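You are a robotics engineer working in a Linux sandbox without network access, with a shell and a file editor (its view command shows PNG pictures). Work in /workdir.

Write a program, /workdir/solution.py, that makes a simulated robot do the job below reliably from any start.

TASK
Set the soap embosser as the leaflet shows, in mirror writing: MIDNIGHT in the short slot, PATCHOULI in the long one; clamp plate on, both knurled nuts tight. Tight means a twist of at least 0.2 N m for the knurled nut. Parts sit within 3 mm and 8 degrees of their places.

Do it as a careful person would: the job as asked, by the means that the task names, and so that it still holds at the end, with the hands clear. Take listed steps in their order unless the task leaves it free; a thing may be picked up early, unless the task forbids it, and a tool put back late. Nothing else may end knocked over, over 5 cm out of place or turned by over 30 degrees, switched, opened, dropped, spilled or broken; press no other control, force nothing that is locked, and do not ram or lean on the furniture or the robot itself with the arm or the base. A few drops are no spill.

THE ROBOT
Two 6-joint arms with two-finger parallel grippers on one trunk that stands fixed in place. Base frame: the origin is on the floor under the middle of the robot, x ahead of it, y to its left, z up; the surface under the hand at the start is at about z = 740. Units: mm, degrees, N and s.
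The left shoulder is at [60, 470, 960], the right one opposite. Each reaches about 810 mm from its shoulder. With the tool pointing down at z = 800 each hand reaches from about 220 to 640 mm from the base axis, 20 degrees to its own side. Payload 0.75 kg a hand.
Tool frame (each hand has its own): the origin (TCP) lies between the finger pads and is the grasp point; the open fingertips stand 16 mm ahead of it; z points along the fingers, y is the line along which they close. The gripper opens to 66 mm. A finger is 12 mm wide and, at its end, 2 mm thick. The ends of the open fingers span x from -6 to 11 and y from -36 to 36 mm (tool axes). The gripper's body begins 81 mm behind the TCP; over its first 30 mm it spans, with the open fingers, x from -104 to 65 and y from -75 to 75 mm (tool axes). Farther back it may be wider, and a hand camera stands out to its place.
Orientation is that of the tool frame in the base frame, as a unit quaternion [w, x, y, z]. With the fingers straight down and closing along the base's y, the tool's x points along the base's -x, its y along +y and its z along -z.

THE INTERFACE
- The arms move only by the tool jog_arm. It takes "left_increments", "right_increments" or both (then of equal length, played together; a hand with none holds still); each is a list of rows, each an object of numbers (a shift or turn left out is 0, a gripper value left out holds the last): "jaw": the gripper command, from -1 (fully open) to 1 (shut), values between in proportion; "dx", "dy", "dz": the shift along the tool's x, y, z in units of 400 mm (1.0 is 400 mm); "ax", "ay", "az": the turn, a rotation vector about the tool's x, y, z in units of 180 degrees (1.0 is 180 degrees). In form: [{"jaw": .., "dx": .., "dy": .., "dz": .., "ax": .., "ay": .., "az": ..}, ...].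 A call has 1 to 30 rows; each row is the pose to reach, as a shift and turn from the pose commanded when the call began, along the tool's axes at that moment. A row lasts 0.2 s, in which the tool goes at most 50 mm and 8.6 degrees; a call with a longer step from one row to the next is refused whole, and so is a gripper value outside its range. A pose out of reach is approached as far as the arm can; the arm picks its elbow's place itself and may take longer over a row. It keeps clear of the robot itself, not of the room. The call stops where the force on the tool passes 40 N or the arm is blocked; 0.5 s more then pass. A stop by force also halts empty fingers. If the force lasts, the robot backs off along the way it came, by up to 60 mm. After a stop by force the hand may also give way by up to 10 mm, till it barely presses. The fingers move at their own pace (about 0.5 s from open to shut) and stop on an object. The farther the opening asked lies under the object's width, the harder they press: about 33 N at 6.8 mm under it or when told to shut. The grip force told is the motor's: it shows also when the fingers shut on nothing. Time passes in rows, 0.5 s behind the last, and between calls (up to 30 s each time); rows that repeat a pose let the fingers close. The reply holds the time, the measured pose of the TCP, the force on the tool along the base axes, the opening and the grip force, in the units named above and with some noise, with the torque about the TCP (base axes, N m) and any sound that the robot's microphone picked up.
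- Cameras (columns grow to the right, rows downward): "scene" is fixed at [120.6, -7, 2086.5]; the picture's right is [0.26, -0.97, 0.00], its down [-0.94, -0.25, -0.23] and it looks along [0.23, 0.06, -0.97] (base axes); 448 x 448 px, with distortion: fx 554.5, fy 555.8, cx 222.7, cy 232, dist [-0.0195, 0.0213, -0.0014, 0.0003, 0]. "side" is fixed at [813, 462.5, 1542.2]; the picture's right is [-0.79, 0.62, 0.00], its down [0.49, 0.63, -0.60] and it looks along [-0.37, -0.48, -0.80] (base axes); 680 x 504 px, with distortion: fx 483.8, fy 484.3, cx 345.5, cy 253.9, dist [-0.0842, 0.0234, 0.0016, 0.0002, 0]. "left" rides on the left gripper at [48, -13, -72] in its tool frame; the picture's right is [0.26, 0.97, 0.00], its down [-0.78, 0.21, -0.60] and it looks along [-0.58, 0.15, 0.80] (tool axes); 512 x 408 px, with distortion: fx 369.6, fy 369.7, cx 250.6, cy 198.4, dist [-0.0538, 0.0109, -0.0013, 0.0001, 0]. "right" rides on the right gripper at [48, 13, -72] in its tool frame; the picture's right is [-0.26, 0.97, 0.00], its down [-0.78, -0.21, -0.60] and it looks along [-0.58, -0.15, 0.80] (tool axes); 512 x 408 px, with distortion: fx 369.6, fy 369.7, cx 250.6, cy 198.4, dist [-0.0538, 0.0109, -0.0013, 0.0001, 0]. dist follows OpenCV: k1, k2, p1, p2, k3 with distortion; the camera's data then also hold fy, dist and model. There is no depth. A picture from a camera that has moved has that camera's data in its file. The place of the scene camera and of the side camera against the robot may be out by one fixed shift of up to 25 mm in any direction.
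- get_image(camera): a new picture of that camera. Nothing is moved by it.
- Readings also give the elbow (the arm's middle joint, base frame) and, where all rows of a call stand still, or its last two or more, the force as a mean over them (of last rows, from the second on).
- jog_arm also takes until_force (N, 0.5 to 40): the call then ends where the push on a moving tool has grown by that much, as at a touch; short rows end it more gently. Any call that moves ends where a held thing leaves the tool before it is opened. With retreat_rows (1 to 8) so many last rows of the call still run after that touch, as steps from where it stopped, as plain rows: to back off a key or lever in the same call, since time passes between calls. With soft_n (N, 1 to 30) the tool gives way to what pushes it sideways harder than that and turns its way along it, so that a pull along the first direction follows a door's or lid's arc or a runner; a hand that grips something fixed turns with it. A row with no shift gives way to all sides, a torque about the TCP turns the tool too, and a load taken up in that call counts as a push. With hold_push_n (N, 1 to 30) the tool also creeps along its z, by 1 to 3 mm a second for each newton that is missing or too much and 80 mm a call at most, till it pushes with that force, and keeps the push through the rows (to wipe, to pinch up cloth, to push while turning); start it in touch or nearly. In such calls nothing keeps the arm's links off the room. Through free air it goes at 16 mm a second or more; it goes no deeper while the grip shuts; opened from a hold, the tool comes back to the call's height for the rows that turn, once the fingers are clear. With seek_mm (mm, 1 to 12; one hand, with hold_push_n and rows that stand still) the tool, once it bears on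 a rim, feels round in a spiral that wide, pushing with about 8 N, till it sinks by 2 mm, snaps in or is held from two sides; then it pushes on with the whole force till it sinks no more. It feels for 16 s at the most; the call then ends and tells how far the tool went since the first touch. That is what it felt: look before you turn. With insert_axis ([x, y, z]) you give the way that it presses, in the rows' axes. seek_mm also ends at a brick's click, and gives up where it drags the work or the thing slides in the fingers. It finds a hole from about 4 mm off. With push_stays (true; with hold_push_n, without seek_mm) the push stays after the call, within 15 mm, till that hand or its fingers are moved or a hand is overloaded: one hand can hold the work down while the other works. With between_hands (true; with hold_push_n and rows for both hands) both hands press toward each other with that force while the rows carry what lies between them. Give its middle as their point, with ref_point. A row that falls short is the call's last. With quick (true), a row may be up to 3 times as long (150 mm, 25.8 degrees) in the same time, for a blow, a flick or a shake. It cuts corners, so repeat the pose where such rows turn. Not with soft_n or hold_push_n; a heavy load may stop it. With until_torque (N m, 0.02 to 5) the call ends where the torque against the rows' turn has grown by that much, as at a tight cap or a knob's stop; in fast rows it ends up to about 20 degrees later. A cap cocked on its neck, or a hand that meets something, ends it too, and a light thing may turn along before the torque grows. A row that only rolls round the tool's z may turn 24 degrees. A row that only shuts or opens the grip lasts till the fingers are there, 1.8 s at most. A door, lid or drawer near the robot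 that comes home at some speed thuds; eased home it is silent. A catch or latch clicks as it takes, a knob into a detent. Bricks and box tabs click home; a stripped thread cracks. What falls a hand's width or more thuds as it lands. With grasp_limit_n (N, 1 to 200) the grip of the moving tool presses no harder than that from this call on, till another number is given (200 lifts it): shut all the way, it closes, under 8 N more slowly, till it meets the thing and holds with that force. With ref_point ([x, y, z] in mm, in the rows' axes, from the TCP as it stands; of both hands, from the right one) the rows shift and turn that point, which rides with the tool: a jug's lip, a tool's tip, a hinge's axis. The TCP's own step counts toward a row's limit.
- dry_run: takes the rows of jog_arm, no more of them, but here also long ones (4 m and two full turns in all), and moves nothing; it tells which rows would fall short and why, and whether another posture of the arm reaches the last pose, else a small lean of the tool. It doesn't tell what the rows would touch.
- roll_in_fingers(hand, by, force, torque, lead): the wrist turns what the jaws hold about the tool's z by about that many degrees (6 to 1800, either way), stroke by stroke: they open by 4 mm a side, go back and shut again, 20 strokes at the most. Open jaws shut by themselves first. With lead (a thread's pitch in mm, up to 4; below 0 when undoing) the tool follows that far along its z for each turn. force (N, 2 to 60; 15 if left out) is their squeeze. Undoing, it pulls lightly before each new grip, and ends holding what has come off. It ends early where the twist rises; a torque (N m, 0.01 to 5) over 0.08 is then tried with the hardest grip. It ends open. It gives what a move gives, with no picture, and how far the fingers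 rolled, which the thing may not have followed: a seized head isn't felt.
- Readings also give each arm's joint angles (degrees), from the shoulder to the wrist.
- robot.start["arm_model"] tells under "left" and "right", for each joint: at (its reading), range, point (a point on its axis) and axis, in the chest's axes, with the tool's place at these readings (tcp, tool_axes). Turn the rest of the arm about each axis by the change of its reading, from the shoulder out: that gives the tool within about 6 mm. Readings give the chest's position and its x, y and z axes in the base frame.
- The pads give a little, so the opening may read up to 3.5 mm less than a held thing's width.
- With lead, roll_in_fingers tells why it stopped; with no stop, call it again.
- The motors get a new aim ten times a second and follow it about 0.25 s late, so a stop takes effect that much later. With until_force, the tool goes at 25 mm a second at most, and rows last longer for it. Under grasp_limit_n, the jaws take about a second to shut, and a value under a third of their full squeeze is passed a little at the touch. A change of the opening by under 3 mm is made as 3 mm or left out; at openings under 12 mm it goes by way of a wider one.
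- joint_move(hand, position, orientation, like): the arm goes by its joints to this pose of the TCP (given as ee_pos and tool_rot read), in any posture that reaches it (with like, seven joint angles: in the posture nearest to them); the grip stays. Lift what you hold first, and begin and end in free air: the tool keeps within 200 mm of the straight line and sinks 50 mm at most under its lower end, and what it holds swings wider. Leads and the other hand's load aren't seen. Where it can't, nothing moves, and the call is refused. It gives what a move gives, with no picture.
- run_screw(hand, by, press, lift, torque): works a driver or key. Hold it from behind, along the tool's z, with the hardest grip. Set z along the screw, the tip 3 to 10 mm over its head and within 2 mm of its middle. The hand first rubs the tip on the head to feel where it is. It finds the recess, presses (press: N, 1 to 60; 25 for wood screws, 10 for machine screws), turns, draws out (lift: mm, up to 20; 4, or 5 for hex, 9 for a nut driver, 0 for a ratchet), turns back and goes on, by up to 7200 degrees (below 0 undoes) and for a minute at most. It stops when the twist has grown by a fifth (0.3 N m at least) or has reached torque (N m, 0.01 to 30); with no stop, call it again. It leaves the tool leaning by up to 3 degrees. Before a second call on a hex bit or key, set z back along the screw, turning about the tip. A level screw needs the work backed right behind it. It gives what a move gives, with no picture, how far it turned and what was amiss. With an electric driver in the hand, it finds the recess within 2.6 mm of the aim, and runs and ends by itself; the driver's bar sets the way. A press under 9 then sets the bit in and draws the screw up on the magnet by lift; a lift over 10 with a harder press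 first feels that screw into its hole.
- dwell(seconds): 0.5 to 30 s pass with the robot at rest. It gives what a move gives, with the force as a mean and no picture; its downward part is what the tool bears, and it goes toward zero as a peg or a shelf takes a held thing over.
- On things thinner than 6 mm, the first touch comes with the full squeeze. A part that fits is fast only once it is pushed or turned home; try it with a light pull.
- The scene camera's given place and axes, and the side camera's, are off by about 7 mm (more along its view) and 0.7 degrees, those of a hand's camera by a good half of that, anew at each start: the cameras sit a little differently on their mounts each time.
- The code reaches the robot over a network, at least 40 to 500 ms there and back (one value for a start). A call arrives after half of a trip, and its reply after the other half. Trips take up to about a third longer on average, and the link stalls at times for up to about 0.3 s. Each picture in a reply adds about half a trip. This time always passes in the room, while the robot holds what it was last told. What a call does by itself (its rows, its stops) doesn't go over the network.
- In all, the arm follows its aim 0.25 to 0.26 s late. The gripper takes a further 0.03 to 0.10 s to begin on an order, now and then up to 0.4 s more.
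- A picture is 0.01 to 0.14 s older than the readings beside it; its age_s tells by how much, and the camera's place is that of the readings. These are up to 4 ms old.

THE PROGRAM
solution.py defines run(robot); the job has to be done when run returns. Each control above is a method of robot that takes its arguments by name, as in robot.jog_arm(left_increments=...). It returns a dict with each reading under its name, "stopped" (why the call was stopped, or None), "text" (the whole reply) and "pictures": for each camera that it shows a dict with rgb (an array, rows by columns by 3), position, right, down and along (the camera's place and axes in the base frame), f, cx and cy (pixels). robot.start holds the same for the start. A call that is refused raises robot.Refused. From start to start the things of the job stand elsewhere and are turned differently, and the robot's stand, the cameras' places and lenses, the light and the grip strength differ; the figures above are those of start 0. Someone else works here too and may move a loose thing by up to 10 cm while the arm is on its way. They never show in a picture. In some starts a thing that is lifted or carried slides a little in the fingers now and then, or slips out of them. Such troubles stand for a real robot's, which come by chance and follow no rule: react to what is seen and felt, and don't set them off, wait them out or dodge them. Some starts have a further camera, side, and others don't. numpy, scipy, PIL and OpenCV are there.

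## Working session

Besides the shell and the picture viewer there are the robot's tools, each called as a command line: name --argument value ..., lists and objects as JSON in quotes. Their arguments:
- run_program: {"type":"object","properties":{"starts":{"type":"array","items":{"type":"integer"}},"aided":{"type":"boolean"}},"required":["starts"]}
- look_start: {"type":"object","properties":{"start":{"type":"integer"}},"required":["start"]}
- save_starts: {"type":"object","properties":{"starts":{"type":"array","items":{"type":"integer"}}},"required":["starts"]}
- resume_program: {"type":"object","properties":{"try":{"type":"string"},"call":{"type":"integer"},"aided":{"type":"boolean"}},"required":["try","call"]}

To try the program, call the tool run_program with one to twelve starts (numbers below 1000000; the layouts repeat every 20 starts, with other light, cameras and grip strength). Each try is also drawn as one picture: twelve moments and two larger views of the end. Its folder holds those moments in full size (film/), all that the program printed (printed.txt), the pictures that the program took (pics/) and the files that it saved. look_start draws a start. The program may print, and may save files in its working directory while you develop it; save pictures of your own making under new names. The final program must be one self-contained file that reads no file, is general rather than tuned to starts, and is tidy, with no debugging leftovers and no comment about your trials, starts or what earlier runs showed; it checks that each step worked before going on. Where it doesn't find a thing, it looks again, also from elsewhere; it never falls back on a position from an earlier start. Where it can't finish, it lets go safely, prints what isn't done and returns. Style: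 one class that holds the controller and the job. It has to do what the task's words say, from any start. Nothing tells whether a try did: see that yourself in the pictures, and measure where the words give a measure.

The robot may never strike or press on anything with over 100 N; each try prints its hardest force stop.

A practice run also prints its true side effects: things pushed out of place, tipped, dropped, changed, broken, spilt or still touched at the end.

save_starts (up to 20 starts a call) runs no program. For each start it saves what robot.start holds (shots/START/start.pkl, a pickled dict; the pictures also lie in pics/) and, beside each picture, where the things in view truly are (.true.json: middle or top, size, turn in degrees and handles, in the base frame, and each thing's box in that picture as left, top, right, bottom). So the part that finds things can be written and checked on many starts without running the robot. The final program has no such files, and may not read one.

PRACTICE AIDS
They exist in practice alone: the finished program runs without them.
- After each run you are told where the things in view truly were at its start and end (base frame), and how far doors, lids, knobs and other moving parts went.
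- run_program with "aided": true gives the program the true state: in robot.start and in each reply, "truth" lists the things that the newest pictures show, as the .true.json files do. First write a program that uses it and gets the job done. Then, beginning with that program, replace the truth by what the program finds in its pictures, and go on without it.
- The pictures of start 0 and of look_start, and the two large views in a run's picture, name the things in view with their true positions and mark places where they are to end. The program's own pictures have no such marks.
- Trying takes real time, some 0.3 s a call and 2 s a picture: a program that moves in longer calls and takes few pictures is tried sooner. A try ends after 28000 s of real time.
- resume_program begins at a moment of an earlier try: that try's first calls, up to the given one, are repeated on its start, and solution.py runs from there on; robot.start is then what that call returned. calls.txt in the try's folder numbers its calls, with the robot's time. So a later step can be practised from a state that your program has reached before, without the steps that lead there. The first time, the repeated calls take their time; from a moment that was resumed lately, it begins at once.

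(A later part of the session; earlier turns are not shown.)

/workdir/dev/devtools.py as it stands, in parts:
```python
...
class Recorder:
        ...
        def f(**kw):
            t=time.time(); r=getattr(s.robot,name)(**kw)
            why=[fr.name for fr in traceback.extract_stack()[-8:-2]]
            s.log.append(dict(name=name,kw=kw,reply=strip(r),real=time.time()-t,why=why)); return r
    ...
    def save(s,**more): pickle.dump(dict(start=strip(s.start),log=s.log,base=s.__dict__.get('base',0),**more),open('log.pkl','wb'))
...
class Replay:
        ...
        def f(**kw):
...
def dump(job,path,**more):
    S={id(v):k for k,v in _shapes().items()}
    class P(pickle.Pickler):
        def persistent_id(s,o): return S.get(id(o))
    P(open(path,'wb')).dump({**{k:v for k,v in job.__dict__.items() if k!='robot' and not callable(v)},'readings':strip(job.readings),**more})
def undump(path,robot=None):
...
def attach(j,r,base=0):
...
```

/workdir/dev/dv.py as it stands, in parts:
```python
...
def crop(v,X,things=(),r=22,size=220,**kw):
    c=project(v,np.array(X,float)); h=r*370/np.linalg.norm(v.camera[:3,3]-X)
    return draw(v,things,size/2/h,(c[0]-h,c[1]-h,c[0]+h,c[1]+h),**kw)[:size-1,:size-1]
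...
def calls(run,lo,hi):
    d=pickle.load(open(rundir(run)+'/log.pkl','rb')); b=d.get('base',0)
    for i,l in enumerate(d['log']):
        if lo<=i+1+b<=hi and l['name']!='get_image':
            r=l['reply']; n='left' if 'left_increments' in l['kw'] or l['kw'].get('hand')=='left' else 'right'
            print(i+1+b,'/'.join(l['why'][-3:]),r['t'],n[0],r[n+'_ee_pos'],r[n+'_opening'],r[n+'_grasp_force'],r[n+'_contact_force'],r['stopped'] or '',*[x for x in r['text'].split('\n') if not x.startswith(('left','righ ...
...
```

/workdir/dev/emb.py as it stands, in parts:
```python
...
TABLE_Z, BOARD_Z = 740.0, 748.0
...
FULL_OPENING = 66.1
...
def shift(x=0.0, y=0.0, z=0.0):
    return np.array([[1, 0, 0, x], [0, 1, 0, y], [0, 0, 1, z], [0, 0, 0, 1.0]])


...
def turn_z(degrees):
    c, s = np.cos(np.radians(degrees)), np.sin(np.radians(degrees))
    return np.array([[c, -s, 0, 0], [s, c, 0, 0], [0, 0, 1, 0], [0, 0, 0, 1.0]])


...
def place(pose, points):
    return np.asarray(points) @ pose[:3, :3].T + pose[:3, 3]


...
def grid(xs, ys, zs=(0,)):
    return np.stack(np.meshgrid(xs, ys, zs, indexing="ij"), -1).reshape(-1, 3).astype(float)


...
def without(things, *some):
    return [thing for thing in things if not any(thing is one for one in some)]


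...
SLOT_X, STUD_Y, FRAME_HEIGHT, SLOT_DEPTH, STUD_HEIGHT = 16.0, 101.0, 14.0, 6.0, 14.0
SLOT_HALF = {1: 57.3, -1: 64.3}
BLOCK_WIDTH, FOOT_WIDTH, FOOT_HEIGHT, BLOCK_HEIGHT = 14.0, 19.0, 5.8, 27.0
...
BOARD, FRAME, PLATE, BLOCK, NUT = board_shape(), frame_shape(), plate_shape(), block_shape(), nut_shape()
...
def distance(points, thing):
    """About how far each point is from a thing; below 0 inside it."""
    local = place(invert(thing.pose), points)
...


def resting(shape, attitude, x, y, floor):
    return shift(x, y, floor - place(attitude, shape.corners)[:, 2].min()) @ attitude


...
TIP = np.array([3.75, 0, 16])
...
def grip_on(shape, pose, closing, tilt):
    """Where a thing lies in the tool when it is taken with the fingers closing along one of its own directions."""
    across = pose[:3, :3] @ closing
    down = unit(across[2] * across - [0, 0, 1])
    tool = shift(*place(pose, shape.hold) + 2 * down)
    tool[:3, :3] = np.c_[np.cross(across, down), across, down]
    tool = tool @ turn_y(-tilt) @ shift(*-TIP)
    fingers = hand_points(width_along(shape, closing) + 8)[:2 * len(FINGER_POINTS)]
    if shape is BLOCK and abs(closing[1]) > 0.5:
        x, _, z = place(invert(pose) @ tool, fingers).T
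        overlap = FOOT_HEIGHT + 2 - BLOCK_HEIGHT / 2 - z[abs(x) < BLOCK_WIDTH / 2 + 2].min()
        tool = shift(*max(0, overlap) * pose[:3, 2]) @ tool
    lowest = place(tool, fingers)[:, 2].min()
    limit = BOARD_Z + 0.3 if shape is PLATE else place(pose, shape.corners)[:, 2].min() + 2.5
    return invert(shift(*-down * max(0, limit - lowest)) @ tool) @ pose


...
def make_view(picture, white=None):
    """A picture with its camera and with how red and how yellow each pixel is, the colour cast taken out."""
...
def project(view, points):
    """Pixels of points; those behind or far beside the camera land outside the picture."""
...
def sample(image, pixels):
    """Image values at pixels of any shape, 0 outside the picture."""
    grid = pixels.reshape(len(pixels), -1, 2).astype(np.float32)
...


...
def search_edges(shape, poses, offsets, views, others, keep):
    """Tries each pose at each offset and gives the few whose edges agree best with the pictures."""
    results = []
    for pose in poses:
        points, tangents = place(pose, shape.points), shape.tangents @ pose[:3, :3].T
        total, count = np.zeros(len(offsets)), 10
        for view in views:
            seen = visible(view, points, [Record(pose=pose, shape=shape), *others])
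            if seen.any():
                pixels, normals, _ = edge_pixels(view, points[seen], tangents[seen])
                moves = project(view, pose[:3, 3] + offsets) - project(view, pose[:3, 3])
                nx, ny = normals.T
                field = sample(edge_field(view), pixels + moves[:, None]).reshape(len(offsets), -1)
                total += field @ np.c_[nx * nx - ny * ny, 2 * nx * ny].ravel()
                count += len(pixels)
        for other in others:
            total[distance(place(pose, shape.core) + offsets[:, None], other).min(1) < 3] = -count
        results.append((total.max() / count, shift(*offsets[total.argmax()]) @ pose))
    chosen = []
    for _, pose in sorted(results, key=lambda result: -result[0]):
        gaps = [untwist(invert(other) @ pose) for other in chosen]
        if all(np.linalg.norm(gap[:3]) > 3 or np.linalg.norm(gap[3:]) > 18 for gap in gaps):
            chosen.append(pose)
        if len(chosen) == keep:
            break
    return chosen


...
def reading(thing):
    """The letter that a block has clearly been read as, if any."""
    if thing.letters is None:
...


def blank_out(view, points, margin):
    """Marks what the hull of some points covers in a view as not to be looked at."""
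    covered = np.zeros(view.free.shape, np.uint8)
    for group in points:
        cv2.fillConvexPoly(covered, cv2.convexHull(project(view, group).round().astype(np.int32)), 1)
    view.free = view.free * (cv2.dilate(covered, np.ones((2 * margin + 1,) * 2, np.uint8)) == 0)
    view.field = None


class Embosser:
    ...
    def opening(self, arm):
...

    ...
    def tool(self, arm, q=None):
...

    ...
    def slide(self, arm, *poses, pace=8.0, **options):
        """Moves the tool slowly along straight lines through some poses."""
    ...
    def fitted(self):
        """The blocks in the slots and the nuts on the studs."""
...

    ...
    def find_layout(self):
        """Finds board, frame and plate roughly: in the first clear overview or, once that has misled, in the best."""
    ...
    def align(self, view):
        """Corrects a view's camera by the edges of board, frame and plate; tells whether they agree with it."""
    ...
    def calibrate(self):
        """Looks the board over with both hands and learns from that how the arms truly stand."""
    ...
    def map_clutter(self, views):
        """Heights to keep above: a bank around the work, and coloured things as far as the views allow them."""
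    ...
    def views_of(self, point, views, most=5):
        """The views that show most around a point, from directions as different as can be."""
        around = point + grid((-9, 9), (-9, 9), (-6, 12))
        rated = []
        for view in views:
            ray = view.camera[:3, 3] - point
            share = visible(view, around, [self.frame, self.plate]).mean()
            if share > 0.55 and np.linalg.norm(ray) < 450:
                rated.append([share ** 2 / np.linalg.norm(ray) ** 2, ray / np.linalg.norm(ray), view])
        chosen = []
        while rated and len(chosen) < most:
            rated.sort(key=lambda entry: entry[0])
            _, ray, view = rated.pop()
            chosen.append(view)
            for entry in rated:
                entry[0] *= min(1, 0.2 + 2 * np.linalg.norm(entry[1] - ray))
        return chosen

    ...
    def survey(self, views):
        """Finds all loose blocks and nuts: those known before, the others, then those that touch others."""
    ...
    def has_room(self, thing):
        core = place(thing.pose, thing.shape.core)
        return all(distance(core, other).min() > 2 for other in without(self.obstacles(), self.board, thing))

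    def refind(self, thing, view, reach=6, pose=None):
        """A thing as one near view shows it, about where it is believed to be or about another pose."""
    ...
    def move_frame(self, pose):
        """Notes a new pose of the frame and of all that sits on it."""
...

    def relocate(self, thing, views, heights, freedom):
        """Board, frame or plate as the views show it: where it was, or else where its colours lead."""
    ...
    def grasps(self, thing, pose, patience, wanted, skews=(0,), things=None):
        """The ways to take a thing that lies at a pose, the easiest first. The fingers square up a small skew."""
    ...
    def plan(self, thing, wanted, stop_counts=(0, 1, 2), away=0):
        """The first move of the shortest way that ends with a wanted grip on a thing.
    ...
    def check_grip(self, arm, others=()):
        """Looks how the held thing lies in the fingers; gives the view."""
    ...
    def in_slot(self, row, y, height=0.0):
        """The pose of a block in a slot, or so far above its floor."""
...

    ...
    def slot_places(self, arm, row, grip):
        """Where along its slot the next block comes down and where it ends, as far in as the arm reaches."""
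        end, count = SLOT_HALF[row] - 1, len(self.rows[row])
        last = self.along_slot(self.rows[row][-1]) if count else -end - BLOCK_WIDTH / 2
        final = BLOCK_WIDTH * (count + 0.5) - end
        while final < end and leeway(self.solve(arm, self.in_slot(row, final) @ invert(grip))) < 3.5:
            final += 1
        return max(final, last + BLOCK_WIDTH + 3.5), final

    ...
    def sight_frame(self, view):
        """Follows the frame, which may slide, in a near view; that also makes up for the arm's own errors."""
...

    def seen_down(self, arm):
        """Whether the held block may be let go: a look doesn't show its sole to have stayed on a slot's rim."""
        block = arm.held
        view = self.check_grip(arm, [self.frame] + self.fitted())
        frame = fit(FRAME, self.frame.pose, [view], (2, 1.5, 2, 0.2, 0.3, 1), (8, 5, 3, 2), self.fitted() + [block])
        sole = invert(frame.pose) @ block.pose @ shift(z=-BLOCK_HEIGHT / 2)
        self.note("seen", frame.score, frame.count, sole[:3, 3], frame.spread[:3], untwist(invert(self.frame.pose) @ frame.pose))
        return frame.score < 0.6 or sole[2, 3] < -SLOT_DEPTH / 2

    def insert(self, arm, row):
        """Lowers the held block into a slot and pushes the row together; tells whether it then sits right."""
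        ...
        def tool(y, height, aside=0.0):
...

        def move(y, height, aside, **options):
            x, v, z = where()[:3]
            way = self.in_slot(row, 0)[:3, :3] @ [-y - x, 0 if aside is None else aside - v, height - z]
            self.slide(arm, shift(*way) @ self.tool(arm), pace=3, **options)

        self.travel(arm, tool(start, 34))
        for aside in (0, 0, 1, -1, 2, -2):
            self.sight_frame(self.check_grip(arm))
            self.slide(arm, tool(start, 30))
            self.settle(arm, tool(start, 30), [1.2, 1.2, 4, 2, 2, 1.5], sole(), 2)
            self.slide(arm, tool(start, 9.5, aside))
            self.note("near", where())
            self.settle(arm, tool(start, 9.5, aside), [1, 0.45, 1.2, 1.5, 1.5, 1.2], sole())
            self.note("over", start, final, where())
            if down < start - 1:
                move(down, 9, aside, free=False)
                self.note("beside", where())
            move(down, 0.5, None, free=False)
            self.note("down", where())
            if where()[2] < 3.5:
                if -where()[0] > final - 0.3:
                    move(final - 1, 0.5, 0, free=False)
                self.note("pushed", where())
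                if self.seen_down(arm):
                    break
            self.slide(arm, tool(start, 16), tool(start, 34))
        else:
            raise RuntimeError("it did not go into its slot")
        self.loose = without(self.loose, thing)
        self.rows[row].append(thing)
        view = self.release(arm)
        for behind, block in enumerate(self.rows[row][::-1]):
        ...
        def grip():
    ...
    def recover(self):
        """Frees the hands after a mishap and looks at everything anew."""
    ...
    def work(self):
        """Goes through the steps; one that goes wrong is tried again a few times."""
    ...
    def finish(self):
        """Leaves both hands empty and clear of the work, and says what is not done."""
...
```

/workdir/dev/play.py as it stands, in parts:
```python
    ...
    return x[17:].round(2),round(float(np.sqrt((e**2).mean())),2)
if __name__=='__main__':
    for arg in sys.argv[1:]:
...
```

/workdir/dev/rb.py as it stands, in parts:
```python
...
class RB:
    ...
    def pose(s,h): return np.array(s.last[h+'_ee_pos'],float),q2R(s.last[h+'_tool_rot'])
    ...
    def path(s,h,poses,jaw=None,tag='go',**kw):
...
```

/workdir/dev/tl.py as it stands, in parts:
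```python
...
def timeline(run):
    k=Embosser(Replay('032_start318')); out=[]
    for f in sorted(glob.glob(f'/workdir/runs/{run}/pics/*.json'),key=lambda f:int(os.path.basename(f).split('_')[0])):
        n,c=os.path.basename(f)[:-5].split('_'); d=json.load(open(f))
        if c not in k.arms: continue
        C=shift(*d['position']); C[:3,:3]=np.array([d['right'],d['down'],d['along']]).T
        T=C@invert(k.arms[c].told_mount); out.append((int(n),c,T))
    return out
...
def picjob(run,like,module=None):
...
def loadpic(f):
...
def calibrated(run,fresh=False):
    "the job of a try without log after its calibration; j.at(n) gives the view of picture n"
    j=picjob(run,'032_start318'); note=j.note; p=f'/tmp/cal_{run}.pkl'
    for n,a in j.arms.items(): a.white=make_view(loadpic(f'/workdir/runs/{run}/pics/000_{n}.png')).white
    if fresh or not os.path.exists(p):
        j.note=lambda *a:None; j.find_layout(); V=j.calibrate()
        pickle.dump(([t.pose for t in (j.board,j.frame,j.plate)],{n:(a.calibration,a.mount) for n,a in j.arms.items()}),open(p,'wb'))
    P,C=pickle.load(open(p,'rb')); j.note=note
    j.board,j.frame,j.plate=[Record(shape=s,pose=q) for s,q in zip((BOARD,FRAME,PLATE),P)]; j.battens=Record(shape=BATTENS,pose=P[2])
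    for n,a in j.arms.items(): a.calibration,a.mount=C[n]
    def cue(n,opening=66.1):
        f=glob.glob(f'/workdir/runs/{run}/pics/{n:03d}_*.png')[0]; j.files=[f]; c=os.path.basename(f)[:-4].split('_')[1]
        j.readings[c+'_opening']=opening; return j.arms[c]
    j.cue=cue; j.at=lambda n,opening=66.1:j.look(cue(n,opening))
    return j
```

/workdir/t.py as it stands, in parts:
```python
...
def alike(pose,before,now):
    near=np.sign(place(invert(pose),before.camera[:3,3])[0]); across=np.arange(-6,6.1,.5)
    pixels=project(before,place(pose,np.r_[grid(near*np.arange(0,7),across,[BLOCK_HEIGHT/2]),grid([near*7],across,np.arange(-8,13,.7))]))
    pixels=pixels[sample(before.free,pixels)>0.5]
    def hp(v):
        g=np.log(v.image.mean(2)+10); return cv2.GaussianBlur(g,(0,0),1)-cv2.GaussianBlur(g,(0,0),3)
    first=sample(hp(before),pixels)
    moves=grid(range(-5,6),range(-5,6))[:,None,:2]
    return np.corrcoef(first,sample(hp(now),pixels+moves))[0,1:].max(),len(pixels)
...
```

View /workdir/v/a.png

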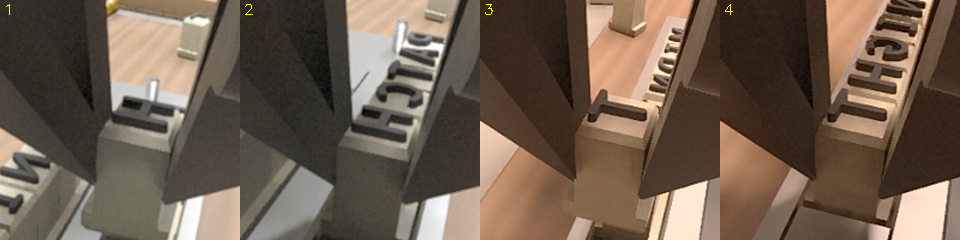

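```bash
cd /workdir; export OMP_NUM_THREADS=1; sed -i 's/grid(range(-5,6),range(-5,6))/grid(range(-4,5),range(-16,17))/' t.py; python3 t.py;  sed -i 's/grid(range(-4,5),range(-16,17))/grid(range(-7,8),range(-16,17))/' t.py; python3 t.py
```

```text
(np.float64(0.4060970275534216), 848)
[[  0.67   0.91   0.96   0.97   0.99]
 [745.   756.   805.   815.   900.  ]]
[(('033_start302', 440, 450), array([  0.67, 782.  ])), (('033_start329', 357, 367), array([  0.74, 806.  ])), (('033_start329', 152, 163), array([  0.88, 802.  ])), (('033_start338', 491, 502), array([  0.91, 868.  ]))]
(np.float64(0.43631474942948106), 848)
[[  0.67   0.91   0.96   0.97   0.99]
 [745.   756.   805.   815.   900.  ]]
[(('033_start302', 440, 450), array([  0.67, 782.  ])), (('033_start329', 357, 367), array([  0.74, 806.  ])), (('033_start329', 152, 163), array([  0.88, 802.  ])), (('033_start338', 491, 502), array([  0.91, 868.  ]))]
```

```bash
cd /workdir; export OMP_NUM_THREADS=1; cat > e.py <<'E'
import sys; sys.path.insert(0,'dev'); from ed import rep,sub,save
rep('''def resting(shape, attitude''','''def gap_to(core, other):
    """How far a thing's core is from another thing; the frame's slots let it sink in a little."""
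    return distance(core + [0, 0, (SLOT_DEPTH - 1) * (other.shape is FRAME)], other).min(-1)


def resting(shape, attitude''')
rep('''total[distance(place(pose, shape.core) + offsets[:, None], other).min(1) < 3] = -count''','''total[gap_to(place(pose, shape.core) + offsets[:, None], other) < 3] = -count''')
rep('''all(distance(core, other).min() > 2 for other''','''all(gap_to(core, other) > 2 for other''')
rep('''        around = point + grid((-9, 9), (-9, 9), (-6, 12))
        rated = []
''','''        around = point + grid((-9, 9), (-9, 9), (-6, 12))
        if distance(point, self.frame) < 4:
            around[:, 2] = np.maximum(around[:, 2], self.frame.pose[2, 3] + 1)
        rated = []
''')
rep('''    lowest = place(tool, fingers)[:, 2].min()
    limit = BOARD_Z + 0.3 if shape is PLATE else place(pose, shape.corners)[:, 2].min() + 2.5
''','''    lowest, limit = place(tool, fingers)[:, 2].min(), place(pose, shape.corners)[:, 2].min() + 2.5
    if shape is PLATE:
        limit = BOARD_Z + 0.3
    elif limit > BOARD_Z + FRAME_HEIGHT - SLOT_DEPTH:
        limit = max(limit, BOARD_Z + FRAME_HEIGHT + 1)
''')
rep('''def blank_out(view''','''def looks_the_same(pose, earlier, view):
    """Whether a held block, at a pose in an earlier view, shows its letter and its near side as it did then."""
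    near, across = np.sign(place(invert(pose), earlier.camera[:3, 3])[0]), np.arange(-6, 6.1, 0.5)
    faces = np.r_[grid(near * np.arange(7), across, [BLOCK_HEIGHT / 2]),
                  grid([near * BLOCK_WIDTH / 2], across, np.arange(-8, 13, 0.7))]
    pixels = project(earlier, place(pose, faces))
    pixels = pixels[sample(earlier.free, pixels) > 0.5]
    lights = [np.log(one.image.mean(2) + 10) for one in (earlier, view)]
    before, now = [cv2.GaussianBlur(light, (0, 0), 1) - cv2.GaussianBlur(light, (0, 0), 3) for light in lights]
    slides = grid(range(-4, 5), range(-16, 17))[:, None, :2]
    return np.corrcoef(sample(before, pixels), sample(now, pixels + slides))[0, 1:].max() > 0.52


def blank_out(view''')
rep('''    def seen_down(self, arm):''','''    def seen_down(self, arm, earlier):''')
rep('''        block = arm.held
        view = self.check_grip(arm, [self.frame] + self.fitted())
''','''        block, before = arm.held, self.tool(arm, earlier.joints) @ arm.grip
        view = self.check_grip(arm, [self.frame] + self.fitted())
        if not looks_the_same(before, earlier, view):
            raise RuntimeError("it has turned in the fingers")
''')
rep('''            self.sight_frame(self.check_grip(arm))
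            self.slide(arm, tool(start, 30))''','''            above = self.check_grip(arm)
            self.sight_frame(above)
            self.slide(arm, tool(start, 30))''')
rep('''if self.seen_down(arm):''','''if self.seen_down(arm, above):''')
rep('''last + BLOCK_WIDTH + 3.5), final''','''last + BLOCK_WIDTH + 4.5), final''')
save()
E
python3 e.py; cat > t.py <<'E'
import sys; sys.path.insert(0,'/workdir/dev')
from tl import *
j=calibrated('035_start400'); j.note=lambda *a:None
TL=[(n,c,T) for n,c,T in timeline('035_start400') if 546<n<607 and T[2,3]>845]
print([n for n,c,T in TL])
V=[j.at(n) for n,c,T in TL]
j.move_frame(j.relocate(j.frame,V,[762],0.01)); print(j.frame.pose[:3,3])
V=[v for v in V if j.align(v)]
for row,n in ((1,8),(-1,1)):
    j.rows[row]=[Record(shape=BLOCK,pose=j.in_slot(row,14*(i+.5)-SLOT_HALF[row]+1),letters=None) for i in range(n)]
j.close_views=lambda *a,**k:[]
j.survey(V)
for t in j.loose: print(reading(t) or '?n'[t.shape is NUT],t.pose[:3,3].round(),t.pose[:3,2].round(2),round(t.merit,2))
t=[t for t in j.loose if distance(t.pose[:3,3],j.frame)<4]
if t:
    t=t[0]; j.map_clutter(V)
    for g in j.grasps(t,t.pose,60,lambda *a:0)[:8]: print(g.arm.name,g.tilt,round(g.cost,1),g.grip[1,:3].round(1),place(t.pose@invert(g.grip),TIP).round(1))
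    g=j.plan(t,lambda arm,grip:0,(1,2),j.ASIDE); print(g.arm.name,g.tilt,g.cost,g.stop.round(1))
E
time python3 t.py
```

```text
[559, 561, 563, 565, 567, 569, 571, 573, 575, 577, 579, 581, 584, 586, 588, 590, 592, 594, 596, 598, 600, 602, 604]
[457.5   48.17 762.01]
n [451. 209. 756.] [ 0.03 -0.01  1.  ] 0.83
n [ 479. -148.  756.] [ 0.02 -0.    1.  ] 0.8
U [272.  24. 754.] [0.   0.01 1.  ] 0.75
O [528.  63. 763.] [-0.01  0.03  1.  ] 0.73
C [527. 216. 762.] [-0.02  0.    1.  ] 0.73
? [442.  24. 763.] [ 0.09  1.   -0.  ] 0.7
E [444. 302. 762.] [0.02 0.   1.  ] 0.69
? [250. -47. 747.] [-0.94  0.33  0.05] 0.65
H [401.  37. 762.] [-0.01  0.01  1.  ] 0.65
T [309. -92. 762.] [0.01 0.01 1.  ] 0.61
L [ 294. -225.  762.] [ 0.01 -0.    1.  ] 0.56
left -12 4.1 [-0.  1.  0.] [441.8  25.2 764.2]
left 12 4.1 [ 0. -1. -0.] [441.8  25.2 764.2]
left 20 4.3 [ 0. -1. -0.] [441.8  25.2 764.8]
right 28 4.5 [-0.  1.  0.] [442.7  35.9 765.4]
right -28 4.5 [ 0. -1. -0.] [442.8  37.  765.4]
left -20 4.5 [-0.  1.  0.] [441.8  25.2 764.8]
right -20 4.8 [ 0. -1. -0.] [442.4  32.5 764.8]
right 20 5.1 [-0.  1.  0.] [442.4  31.7 764.8]
left -12 6.847411639941006 [[ -0.    1.   -0.1 340. ]
 [  0.   -0.1  -1.  301.5]
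 [ -1.   -0.   -0.  755.1]
 [  0.    0.    0.    1. ]]
real	0m30.159s
user	0m30.006s
sys	0m0.236s
```

```bash
cd /workdir; export OMP_NUM_THREADS=1; cat > t.py <<'E'
import sys; sys.path.insert(0,'/workdir/dev')
from tl import *
import devtools
ns=sorted(int(os.path.basename(f).split('_')[0]) for f in glob.glob('runs/035_start400/pics/*.png') if not os.path.basename(f).startswith('000'))
cs=[int(l.split()[0]) for l in open('runs/035_start400/calls.txt') if 'get_image' in l]
M=dict(zip(ns,cs)); print(len(ns),len(cs),[(n,M[n]) for n in (527,537,541,545,559)])
j=calibrated('035_start400'); j.note=lambda *a:None
V=[j.at(n) for n,c,T in timeline('035_start400') if 546<n<607 and T[2,3]>845]
j.home=j.frame.pose
j.move_frame(j.relocate(j.frame,V,[762],0.01)); V=[v for v in V if j.align(v)]
for row,n in ((1,8),(-1,1)):
    j.rows[row]=[Record(shape=BLOCK,pose=j.in_slot(row,14*(i+.5)-SLOT_HALF[row]+1),letters=None) for i in range(n)]
j.close_views=lambda *a,**k:[]
j.map_clutter(V); j.survey(V); j.loose=[t for t in j.loose if distance(t.pose[:3,3],j.frame)>4]; j.surveyed=True
arm=j.arms['left']; j.busy=arm
v=j.at(517); T=j.refind(Record(shape=BLOCK,pose=shift(363,-102,761.5)@turn_z(-130)),v,12)
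T=max((j.refind(Record(shape=BLOCK,pose=shift(363,-102,761.5)@turn_z(y)),v,12) for y in range(-180,0,30)),key=lambda f:f.score); print(T.score,T.pose.round(1))
arm.held=T; arm.source=T.pose; arm.grip=grip_on(BLOCK,np.eye(4),np.array([0,1,0]),28); j.loose.append(T)
j.cue(527,12.8); above=j.check_grip(arm); above.arm=None
print((invert(j.tool(arm,v.joints))@arm.source)[:3,:3].round(1),arm.grip[:3,:3].round(1))
for k in ('call','travel','park','close_views','cue','at','note','files'): delattr(j,k)
j.above=above
devtools.dump(j,'/workdir/dev/ck400.pkl')
E
python3 t.py; sed -n 54,72p dev/devtools.py
```

```text
350 350 [(527, 478), (537, 488), (541, 492), (545, 496), (559, 509)]
0.7189661138291658 [[   0.2    1.    -0.   366.7]
 [  -1.     0.2   -0.  -107.1]
 [  -0.     0.     1.   761.5]
 [   0.     0.     0.     1. ]]
[[-0.9 -0.  -0.5]
 [ 0.   1.  -0. ]
 [ 0.5 -0.  -0.9]] [[-0.9  0.  -0.5]
 [ 0.   1.  -0. ]
 [ 0.5 -0.  -0.9]]
def _shapes():
    import emb
    return {n:getattr(emb,n) for n in ('BOARD','FRAME','PLATE','BLOCK','NUT','BATTENS')}
def dump(job,path,**more):
    S={id(v):k for k,v in _shapes().items()}
    class P(pickle.Pickler):
        def persistent_id(s,o): return S.get(id(o))
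    P(open(path,'wb')).dump({**{k:v for k,v in job.__dict__.items() if k!='robot' and not callable(v)},'readings':strip(job.readings),**more})
def undump(path,robot=None):
    import emb
    S=_shapes()
    class U(pickle.Unpickler):
        def persistent_load(s,k): return S[k]
    j=emb.Embosser.__new__(emb.Embosser); j.__dict__.update(surveyed=True,attempt=None,mishaps=[],lost=[],rounds=0,scans=0); j.__dict__.update(U(open(path,'rb')).load()); j.robot=robot
    for a in j.arms.values():
        if not hasattr(a,'told_mount'): a.told_mount=a.mount; a.mount=a.mount@emb.twist(a.calibration[11:]); a.calibration=np.r_[a.calibration[:11],np.zeros(6)]
    if robot is not None: j.readings.update(robot.start)
    return j
```

```bash
cd /workdir; cat > solution.py <<'E'
import sys; sys.path.insert(0,'/workdir/dev')
import emb, devtools, traceback
from emb import *
def run(robot):
    r=devtools.Recorder(robot); j=devtools.undump('/workdir/dev/ck400.pkl',r); arm=j.arms['left']
    holding=j.opening(arm)<20; devtools.attach(j,r,487 if holding else 497)
    for a in j.arms.values(): a.in_step=False; a.opening=0 if a is arm and holding else FULL_OPENING
    try:
        if holding:
            try: print('seen down',j.seen_down(arm,j.above))
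            except RuntimeError as e: print(e)
        else:
            j.loose=without(j.loose,arm.held); arm.held=None
        del j.above
        j.recover()
        step=j.next_step; j.next_step=lambda: step() if len(j.rows[-1])<3 else None
        j.work(); j.finish()
    except Exception: traceback.print_exc(file=sys.stdout,limit=-3)
    r.save()
E
```

```text
(no output)
```

resume_program --try "035_start400" --call 487

```text
start 400: the program ran to its end; ended at 1291 s after 171 calls; force stops 0; side effects: none; picture: runs/040_start400/film.png
truly, at the start (base frame, mm): clamp plate middle [342.0, 56.0, 762.0], turned -90.0 degrees; letter m block middle [507.0, -141.0, 762.0], turned 26.0 degrees; letter i block middle [541.0, 303.0, 754.0], turned -77.0 degrees; letter d block middle [270.0, 303.0, 754.0], turned 142.0 degrees; letter n block middle [425.0, -196.0, 762.0], turned 125.0 degrees; letter i block middle [247.0, -46.0, 747.0], turned -50.0 degrees; letter g block middle [494.0, 295.0, 762.0], turned 34.0 degrees; letter h block middle [563.0, 15.0, 748.0], turned -94.0 degrees; letter t block middle [306.0, -90.0, 762.0], turned 90.0 degrees; letter p block middle [266.0, -139.0, 754.0], turned -13.0 degrees; letter a block middle [257.0, 229.0, 747.0], turned 11.0 degrees; letter t block middle [347.0, -186.0, 762.0], turned -123.0 degrees; letter c block middle [520.0, 221.0, 762.0], turned 178.0 degrees; letter h block middle [273.0, 109.0, 754.0], turned 174.0 degrees; letter o block middle [523.0, 68.0, 762.0], turned -72.0 degrees; letter u block middle [268.0, 25.0, 754.0], turned -18.0 degrees
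truly, at the end (base frame, mm): clamp plate middle [344.0, 53.0, 762.0], turned -90.0 degrees; letter m block middle [470.0, 3.0, 770.0], turned -90.0 degrees; letter i block middle [470.0, 16.0, 770.0], turned -90.0 degrees; letter d block middle [470.0, 31.0, 770.0], turned -90.0 degrees; letter n block middle [471.0, 44.0, 770.0], turned 91.0 degrees; letter i block middle [247.0, -46.0, 747.0], turned -50.0 degrees; letter g block middle [470.0, 72.0, 770.0], turned -88.0 degrees; letter h block middle [397.0, 40.0, 762.0], turned 1.0 degrees; letter t block middle [438.0, 23.0, 770.0], turned -90.0 degrees; letter p block middle [438.0, -4.0, 770.0], turned -90.0 degrees; letter a block middle [438.0, 9.0, 770.0], turned -90.0 degrees; letter t block middle [470.0, 102.0, 770.0], turned -89.0 degrees; letter c block middle [520.0, 221.0, 762.0], turned 178.0 degrees; letter h block middle [471.0, 87.0, 770.0], turned -90.0 degrees; letter o block middle [523.0, 68.0, 762.0], turned -72.0 degrees; letter u block middle [268.0, 25.0, 754.0], turned -18.0 degrees
it has turned in the fingers
Not done: PATCHOULI from its letter 4 on, the clamp plate, the left nut, the right nut, tightening the nuts.
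```

resume_program --try "035_start400" --call 496

```text
start 400: the program ran to its end; ended at 1436 s after 231 calls; force stops 0; side effects: none; picture: runs/041_start400/film.png
truly, at the start (base frame, mm): clamp plate middle [342.0, 56.0, 762.0], turned -90.0 degrees; letter m block middle [507.0, -141.0, 762.0], turned 26.0 degrees; letter i block middle [541.0, 303.0, 754.0], turned -77.0 degrees; letter d block middle [270.0, 303.0, 754.0], turned 142.0 degrees; letter n block middle [425.0, -196.0, 762.0], turned 125.0 degrees; letter i block middle [247.0, -46.0, 747.0], turned -50.0 degrees; letter g block middle [494.0, 295.0, 762.0], turned 34.0 degrees; letter h block middle [563.0, 15.0, 748.0], turned -94.0 degrees; letter t block middle [306.0, -90.0, 762.0], turned 90.0 degrees; letter p block middle [266.0, -139.0, 754.0], turned -13.0 degrees; letter a block middle [257.0, 229.0, 747.0], turned 11.0 degrees; letter t block middle [347.0, -186.0, 762.0], turned -123.0 degrees; letter c block middle [520.0, 221.0, 762.0], turned 178.0 degrees; letter h block middle [273.0, 109.0, 754.0], turned 174.0 degrees; letter o block middle [523.0, 68.0, 762.0], turned -72.0 degrees; letter u block middle [268.0, 25.0, 754.0], turned -18.0 degrees
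truly, at the end (base frame, mm): clamp plate middle [344.0, 56.0, 762.0], turned -90.0 degrees; letter m block middle [471.0, 2.0, 770.0], turned -90.0 degrees; letter i block middle [471.0, 16.0, 770.0], turned -90.0 degrees; letter d block middle [472.0, 30.0, 770.0], turned -91.0 degrees; letter n block middle [472.0, 44.0, 770.0], turned 90.0 degrees; letter i block middle [334.0, 214.0, 762.0], turned -157.0 degrees; letter g block middle [472.0, 72.0, 770.0], turned -89.0 degrees; letter h block middle [399.0, 40.0, 762.0], turned 0.0 degrees; letter t block middle [439.0, 24.0, 770.0], turned -91.0 degrees; letter p block middle [439.0, -5.0, 770.0], turned -91.0 degrees; letter a block middle [439.0, 10.0, 770.0], turned -91.0 degrees; letter t block middle [472.0, 101.0, 770.0], turned -90.0 degrees; letter c block middle [523.0, 220.0, 762.0], turned 178.0 degrees; letter h block middle [472.0, 86.0, 770.0], turned -90.0 degrees; letter o block middle [525.0, 67.0, 762.0], turned -72.0 degrees; letter u block middle [268.0, 25.0, 754.0], turned -18.0 degrees
Not done: PATCHOULI from its letter 4 on, the clamp plate, the left nut, the right nut, tightening the nuts.
```

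```bash
cd /workdir; cp dev/final_035.py solution.py; ls -t runs | head -2; for d in $(ls -t runs | head -2); do grep -E "TROUBLE|found|plan|CHECK|sits" runs/$d/notes.txt | cut -c1-110 | tail -22; done
```

```text
041_start400
040_start400
548 sits M 0.56 55 0.91 0.91 0.02 [-0.0 0.0 0.0 -0.0 0.0 -0.0]
548 sits I 0.66 140 0.91 0.91 -0.38 [-0.0 -0.0 0.3 -0.3 0.6 0.2]
548 sits D 0.63 139 0.90 0.90 -0.44 [-0.0 0.3 0.1 -0.3 0.5 0.4]
548 sits N 0.60 191 0.90 0.90 -0.40 [-0.0 0.2 0.4 0.1 0.5 0.5]
548 sits I 0.68 194 0.91 0.91 -0.46 [0.0 -0.1 0.3 -0.4 0.6 0.3]
548 sits G 0.60 78 0.84 0.84 -0.57 [0.0 0.0 0.1 -0.0 0.6 0.5]
548 sits H 0.71 130 0.88 0.88 -0.34 [0.0 0.5 0.1 -0.2 0.3 0.4]
548 sits T 0.74 190 0.91 0.91 0.43 [0.0 -0.2 0.4 0.3 -0.2 0.5]
548 sits P 0.60 165 0.95 0.95 0.05 [-0.0 0.0 0.0 0.4 0.1 0.7]
561 found nut nut U O C E ? H T L ?
561 CHECK letter 2 of PATCHOULI
582 plan A None False right 20 7.75 True
599 plan A None False left 34 5.04 True
620 plan A None False left -45 5.69 True
646 plan A A True right 0 2.83 True
663 plan A A True left 28 0.53 False
683 sits A 0.76 55 0.92 0.92 1.46 [0.0 -0.3 0.1 0.2 0.6 0.2]
683 CHECK letter 3 of PATCHOULI
683 plan T T True right 0 2.66 True
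700 plan T T True left 28 0.50 False
724 sits T 0.77 43 0.93 0.93 0.20 [0.0 -0.5 -0.2 0.1 0.4 -0.4]
545 sits M 0.64 54 0.91 0.91 0.17 [-0.0 -0.1 -0.0 0.1 0.2 -0.0]
545 sits I 0.66 138 0.89 0.89 -0.19 [-0.0 -0.2 0.5 -0.1 0.5 0.2]
545 sits D 0.65 126 0.91 0.91 -0.44 [0.0 0.2 0.2 -0.3 0.5 0.3]
545 sits N 0.63 191 0.90 0.90 -0.43 [0.0 0.2 0.3 -0.4 0.6 0.3]
545 sits I 0.67 195 0.92 0.92 -0.54 [-0.0 -0.2 0.3 -0.2 0.5 0.4]
545 sits G 0.61 78 0.83 0.83 -0.60 [0.0 -0.1 0.1 0.0 0.5 0.3]
545 sits H 0.70 131 0.89 0.89 -0.34 [-0.0 0.4 0.1 -0.2 0.3 0.2]
545 sits T 0.73 146 0.90 0.90 0.44 [-0.0 -0.3 0.3 0.3 -0.1 0.1]
545 sits P 0.61 167 0.94 0.94 -0.06 [-0.0 -0.1 0.2 0.5 0.1 0.8]
554 found nut nut U O C E ? H T L ?
554 CHECK letter 2 of PATCHOULI
554 plan A None False left 45 5.85 True
573 plan A A True right 0 2.83 True
592 plan A A True left 28 0.65 False
617 sits A 0.73 48 0.94 0.94 -0.08 [0.0 -0.3 -0.0 0.2 0.5 0.5]
617 CHECK letter 3 of PATCHOULI
617 plan T T True right 0 2.66 True
634 plan T T True left 28 0.50 False
654 sits T 0.81 52 0.93 0.93 -0.19 [0.0 -0.3 0.0 0.1 0.6 -0.2]
```

```bash
cd /workdir; export OMP_NUM_THREADS=1; cat > dev/survtest.py <<'E'
import sys; sys.path.insert(0,'/workdir/dev')
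from tl import *
from multiprocessing import Pool
cv2.setNumThreads(1)
def one(run):
    try:
        j=picjob(run,'032_start318'); j.note=lambda *a:None
        for n,a in j.arms.items(): a.white=make_view(loadpic(f'/workdir/runs/{run}/pics/000_{n}.png')).white
        j.find_layout(); V=j.calibrate(); j.close_views=lambda *a,**k:[]; j.survey(V)
        return run,len(j.loose),''.join(sorted(reading(t) or '?n'[t.shape is NUT] for t in j.loose)),round(min(t.merit for t in j.loose),2),[(t.pose[:3,3].round(),t.merit) for t in j.loose if distance(t.pose[:3,3],j.frame)<10]
    except Exception as e: return run,repr(e)[:80]
if __name__=='__main__':
    runs=[os.path.basename(d) for p in sys.argv[1:] for d in sorted(glob.glob('/workdir/runs/'+p))]
    with Pool(2) as p:
        for r in p.imap(one,runs): print(*r)
E
time python3 dev/survtest.py '035_start40[0-8]' '033*'; python3 - <<'E'
from PIL import Image
im=Image.open('/workdir/runs/035_start408/film.png'); print(im.size)
w,h=im.size; im.crop((0,int(h*.55),w,h)).save('/workdir/v/a.png')
E
```

```text
035_start400 20 ???CDEGHIILMNOPTTUnn 0.51 []
035_start401 20 ???ACDEGHHIMNOPTTUnn 0.49 []
035_start402 20 ???DEGHHIIILNOPTTUnn 0.61 []
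035_start403 20 ?????ADEGHILMNOPTTnn 0.58 []
035_start404 20 ?????CDEGHIILMNOTTnn 0.54 []
035_start405 AssertionError(('/workdir/runs/035_start405/pics/056_left.png', 'right'))
035_start406 AssertionError(('/workdir/runs/035_start406/pics/053_left.png', 'right'))
035_start407 20 ??CCDEGHHIIILMPTTUnn 0.59 []
035_start408 20 ???????CDEHHIILNPTnn 0.59 []
033_start302 20 ???DEGHHIIILNOPTTUnn 0.53 []
033_start329 20 ??ACDEGHIILMNOPTTUnn 0.56 []
033_start338 20 ????ACEGHIIILMOPTUnn 0.51 []
033_start341 AssertionError(('/workdir/runs/033_start341/pics/056_left.png', 'right'))
(1280, 1000)
real	6m35.523s
user	9m31.504s
sys	0m2.798s
```

View /workdir/v/a.png

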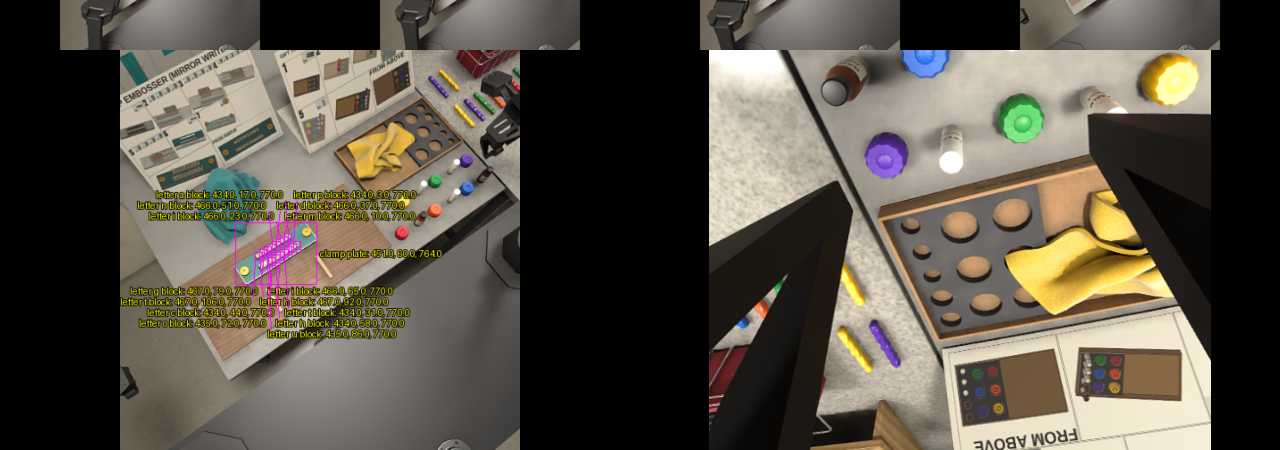

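```bash
cd /workdir; python3 dev/build.py && cp dev/final.py solution.py && cp dev/final.py dev/final_042.py && cp dev/emb.py dev/emb_042.py; python3 -c "import ast;ast.parse(open('solution.py').read())"; grep -n "note\|self.check(" solution.py | head; awk 'length>120' solution.py | wc -l; diff dev/final_035.py solution.py | grep -c '^[<>]'
```

```text
2147 lines
undefined set()
0
84
```

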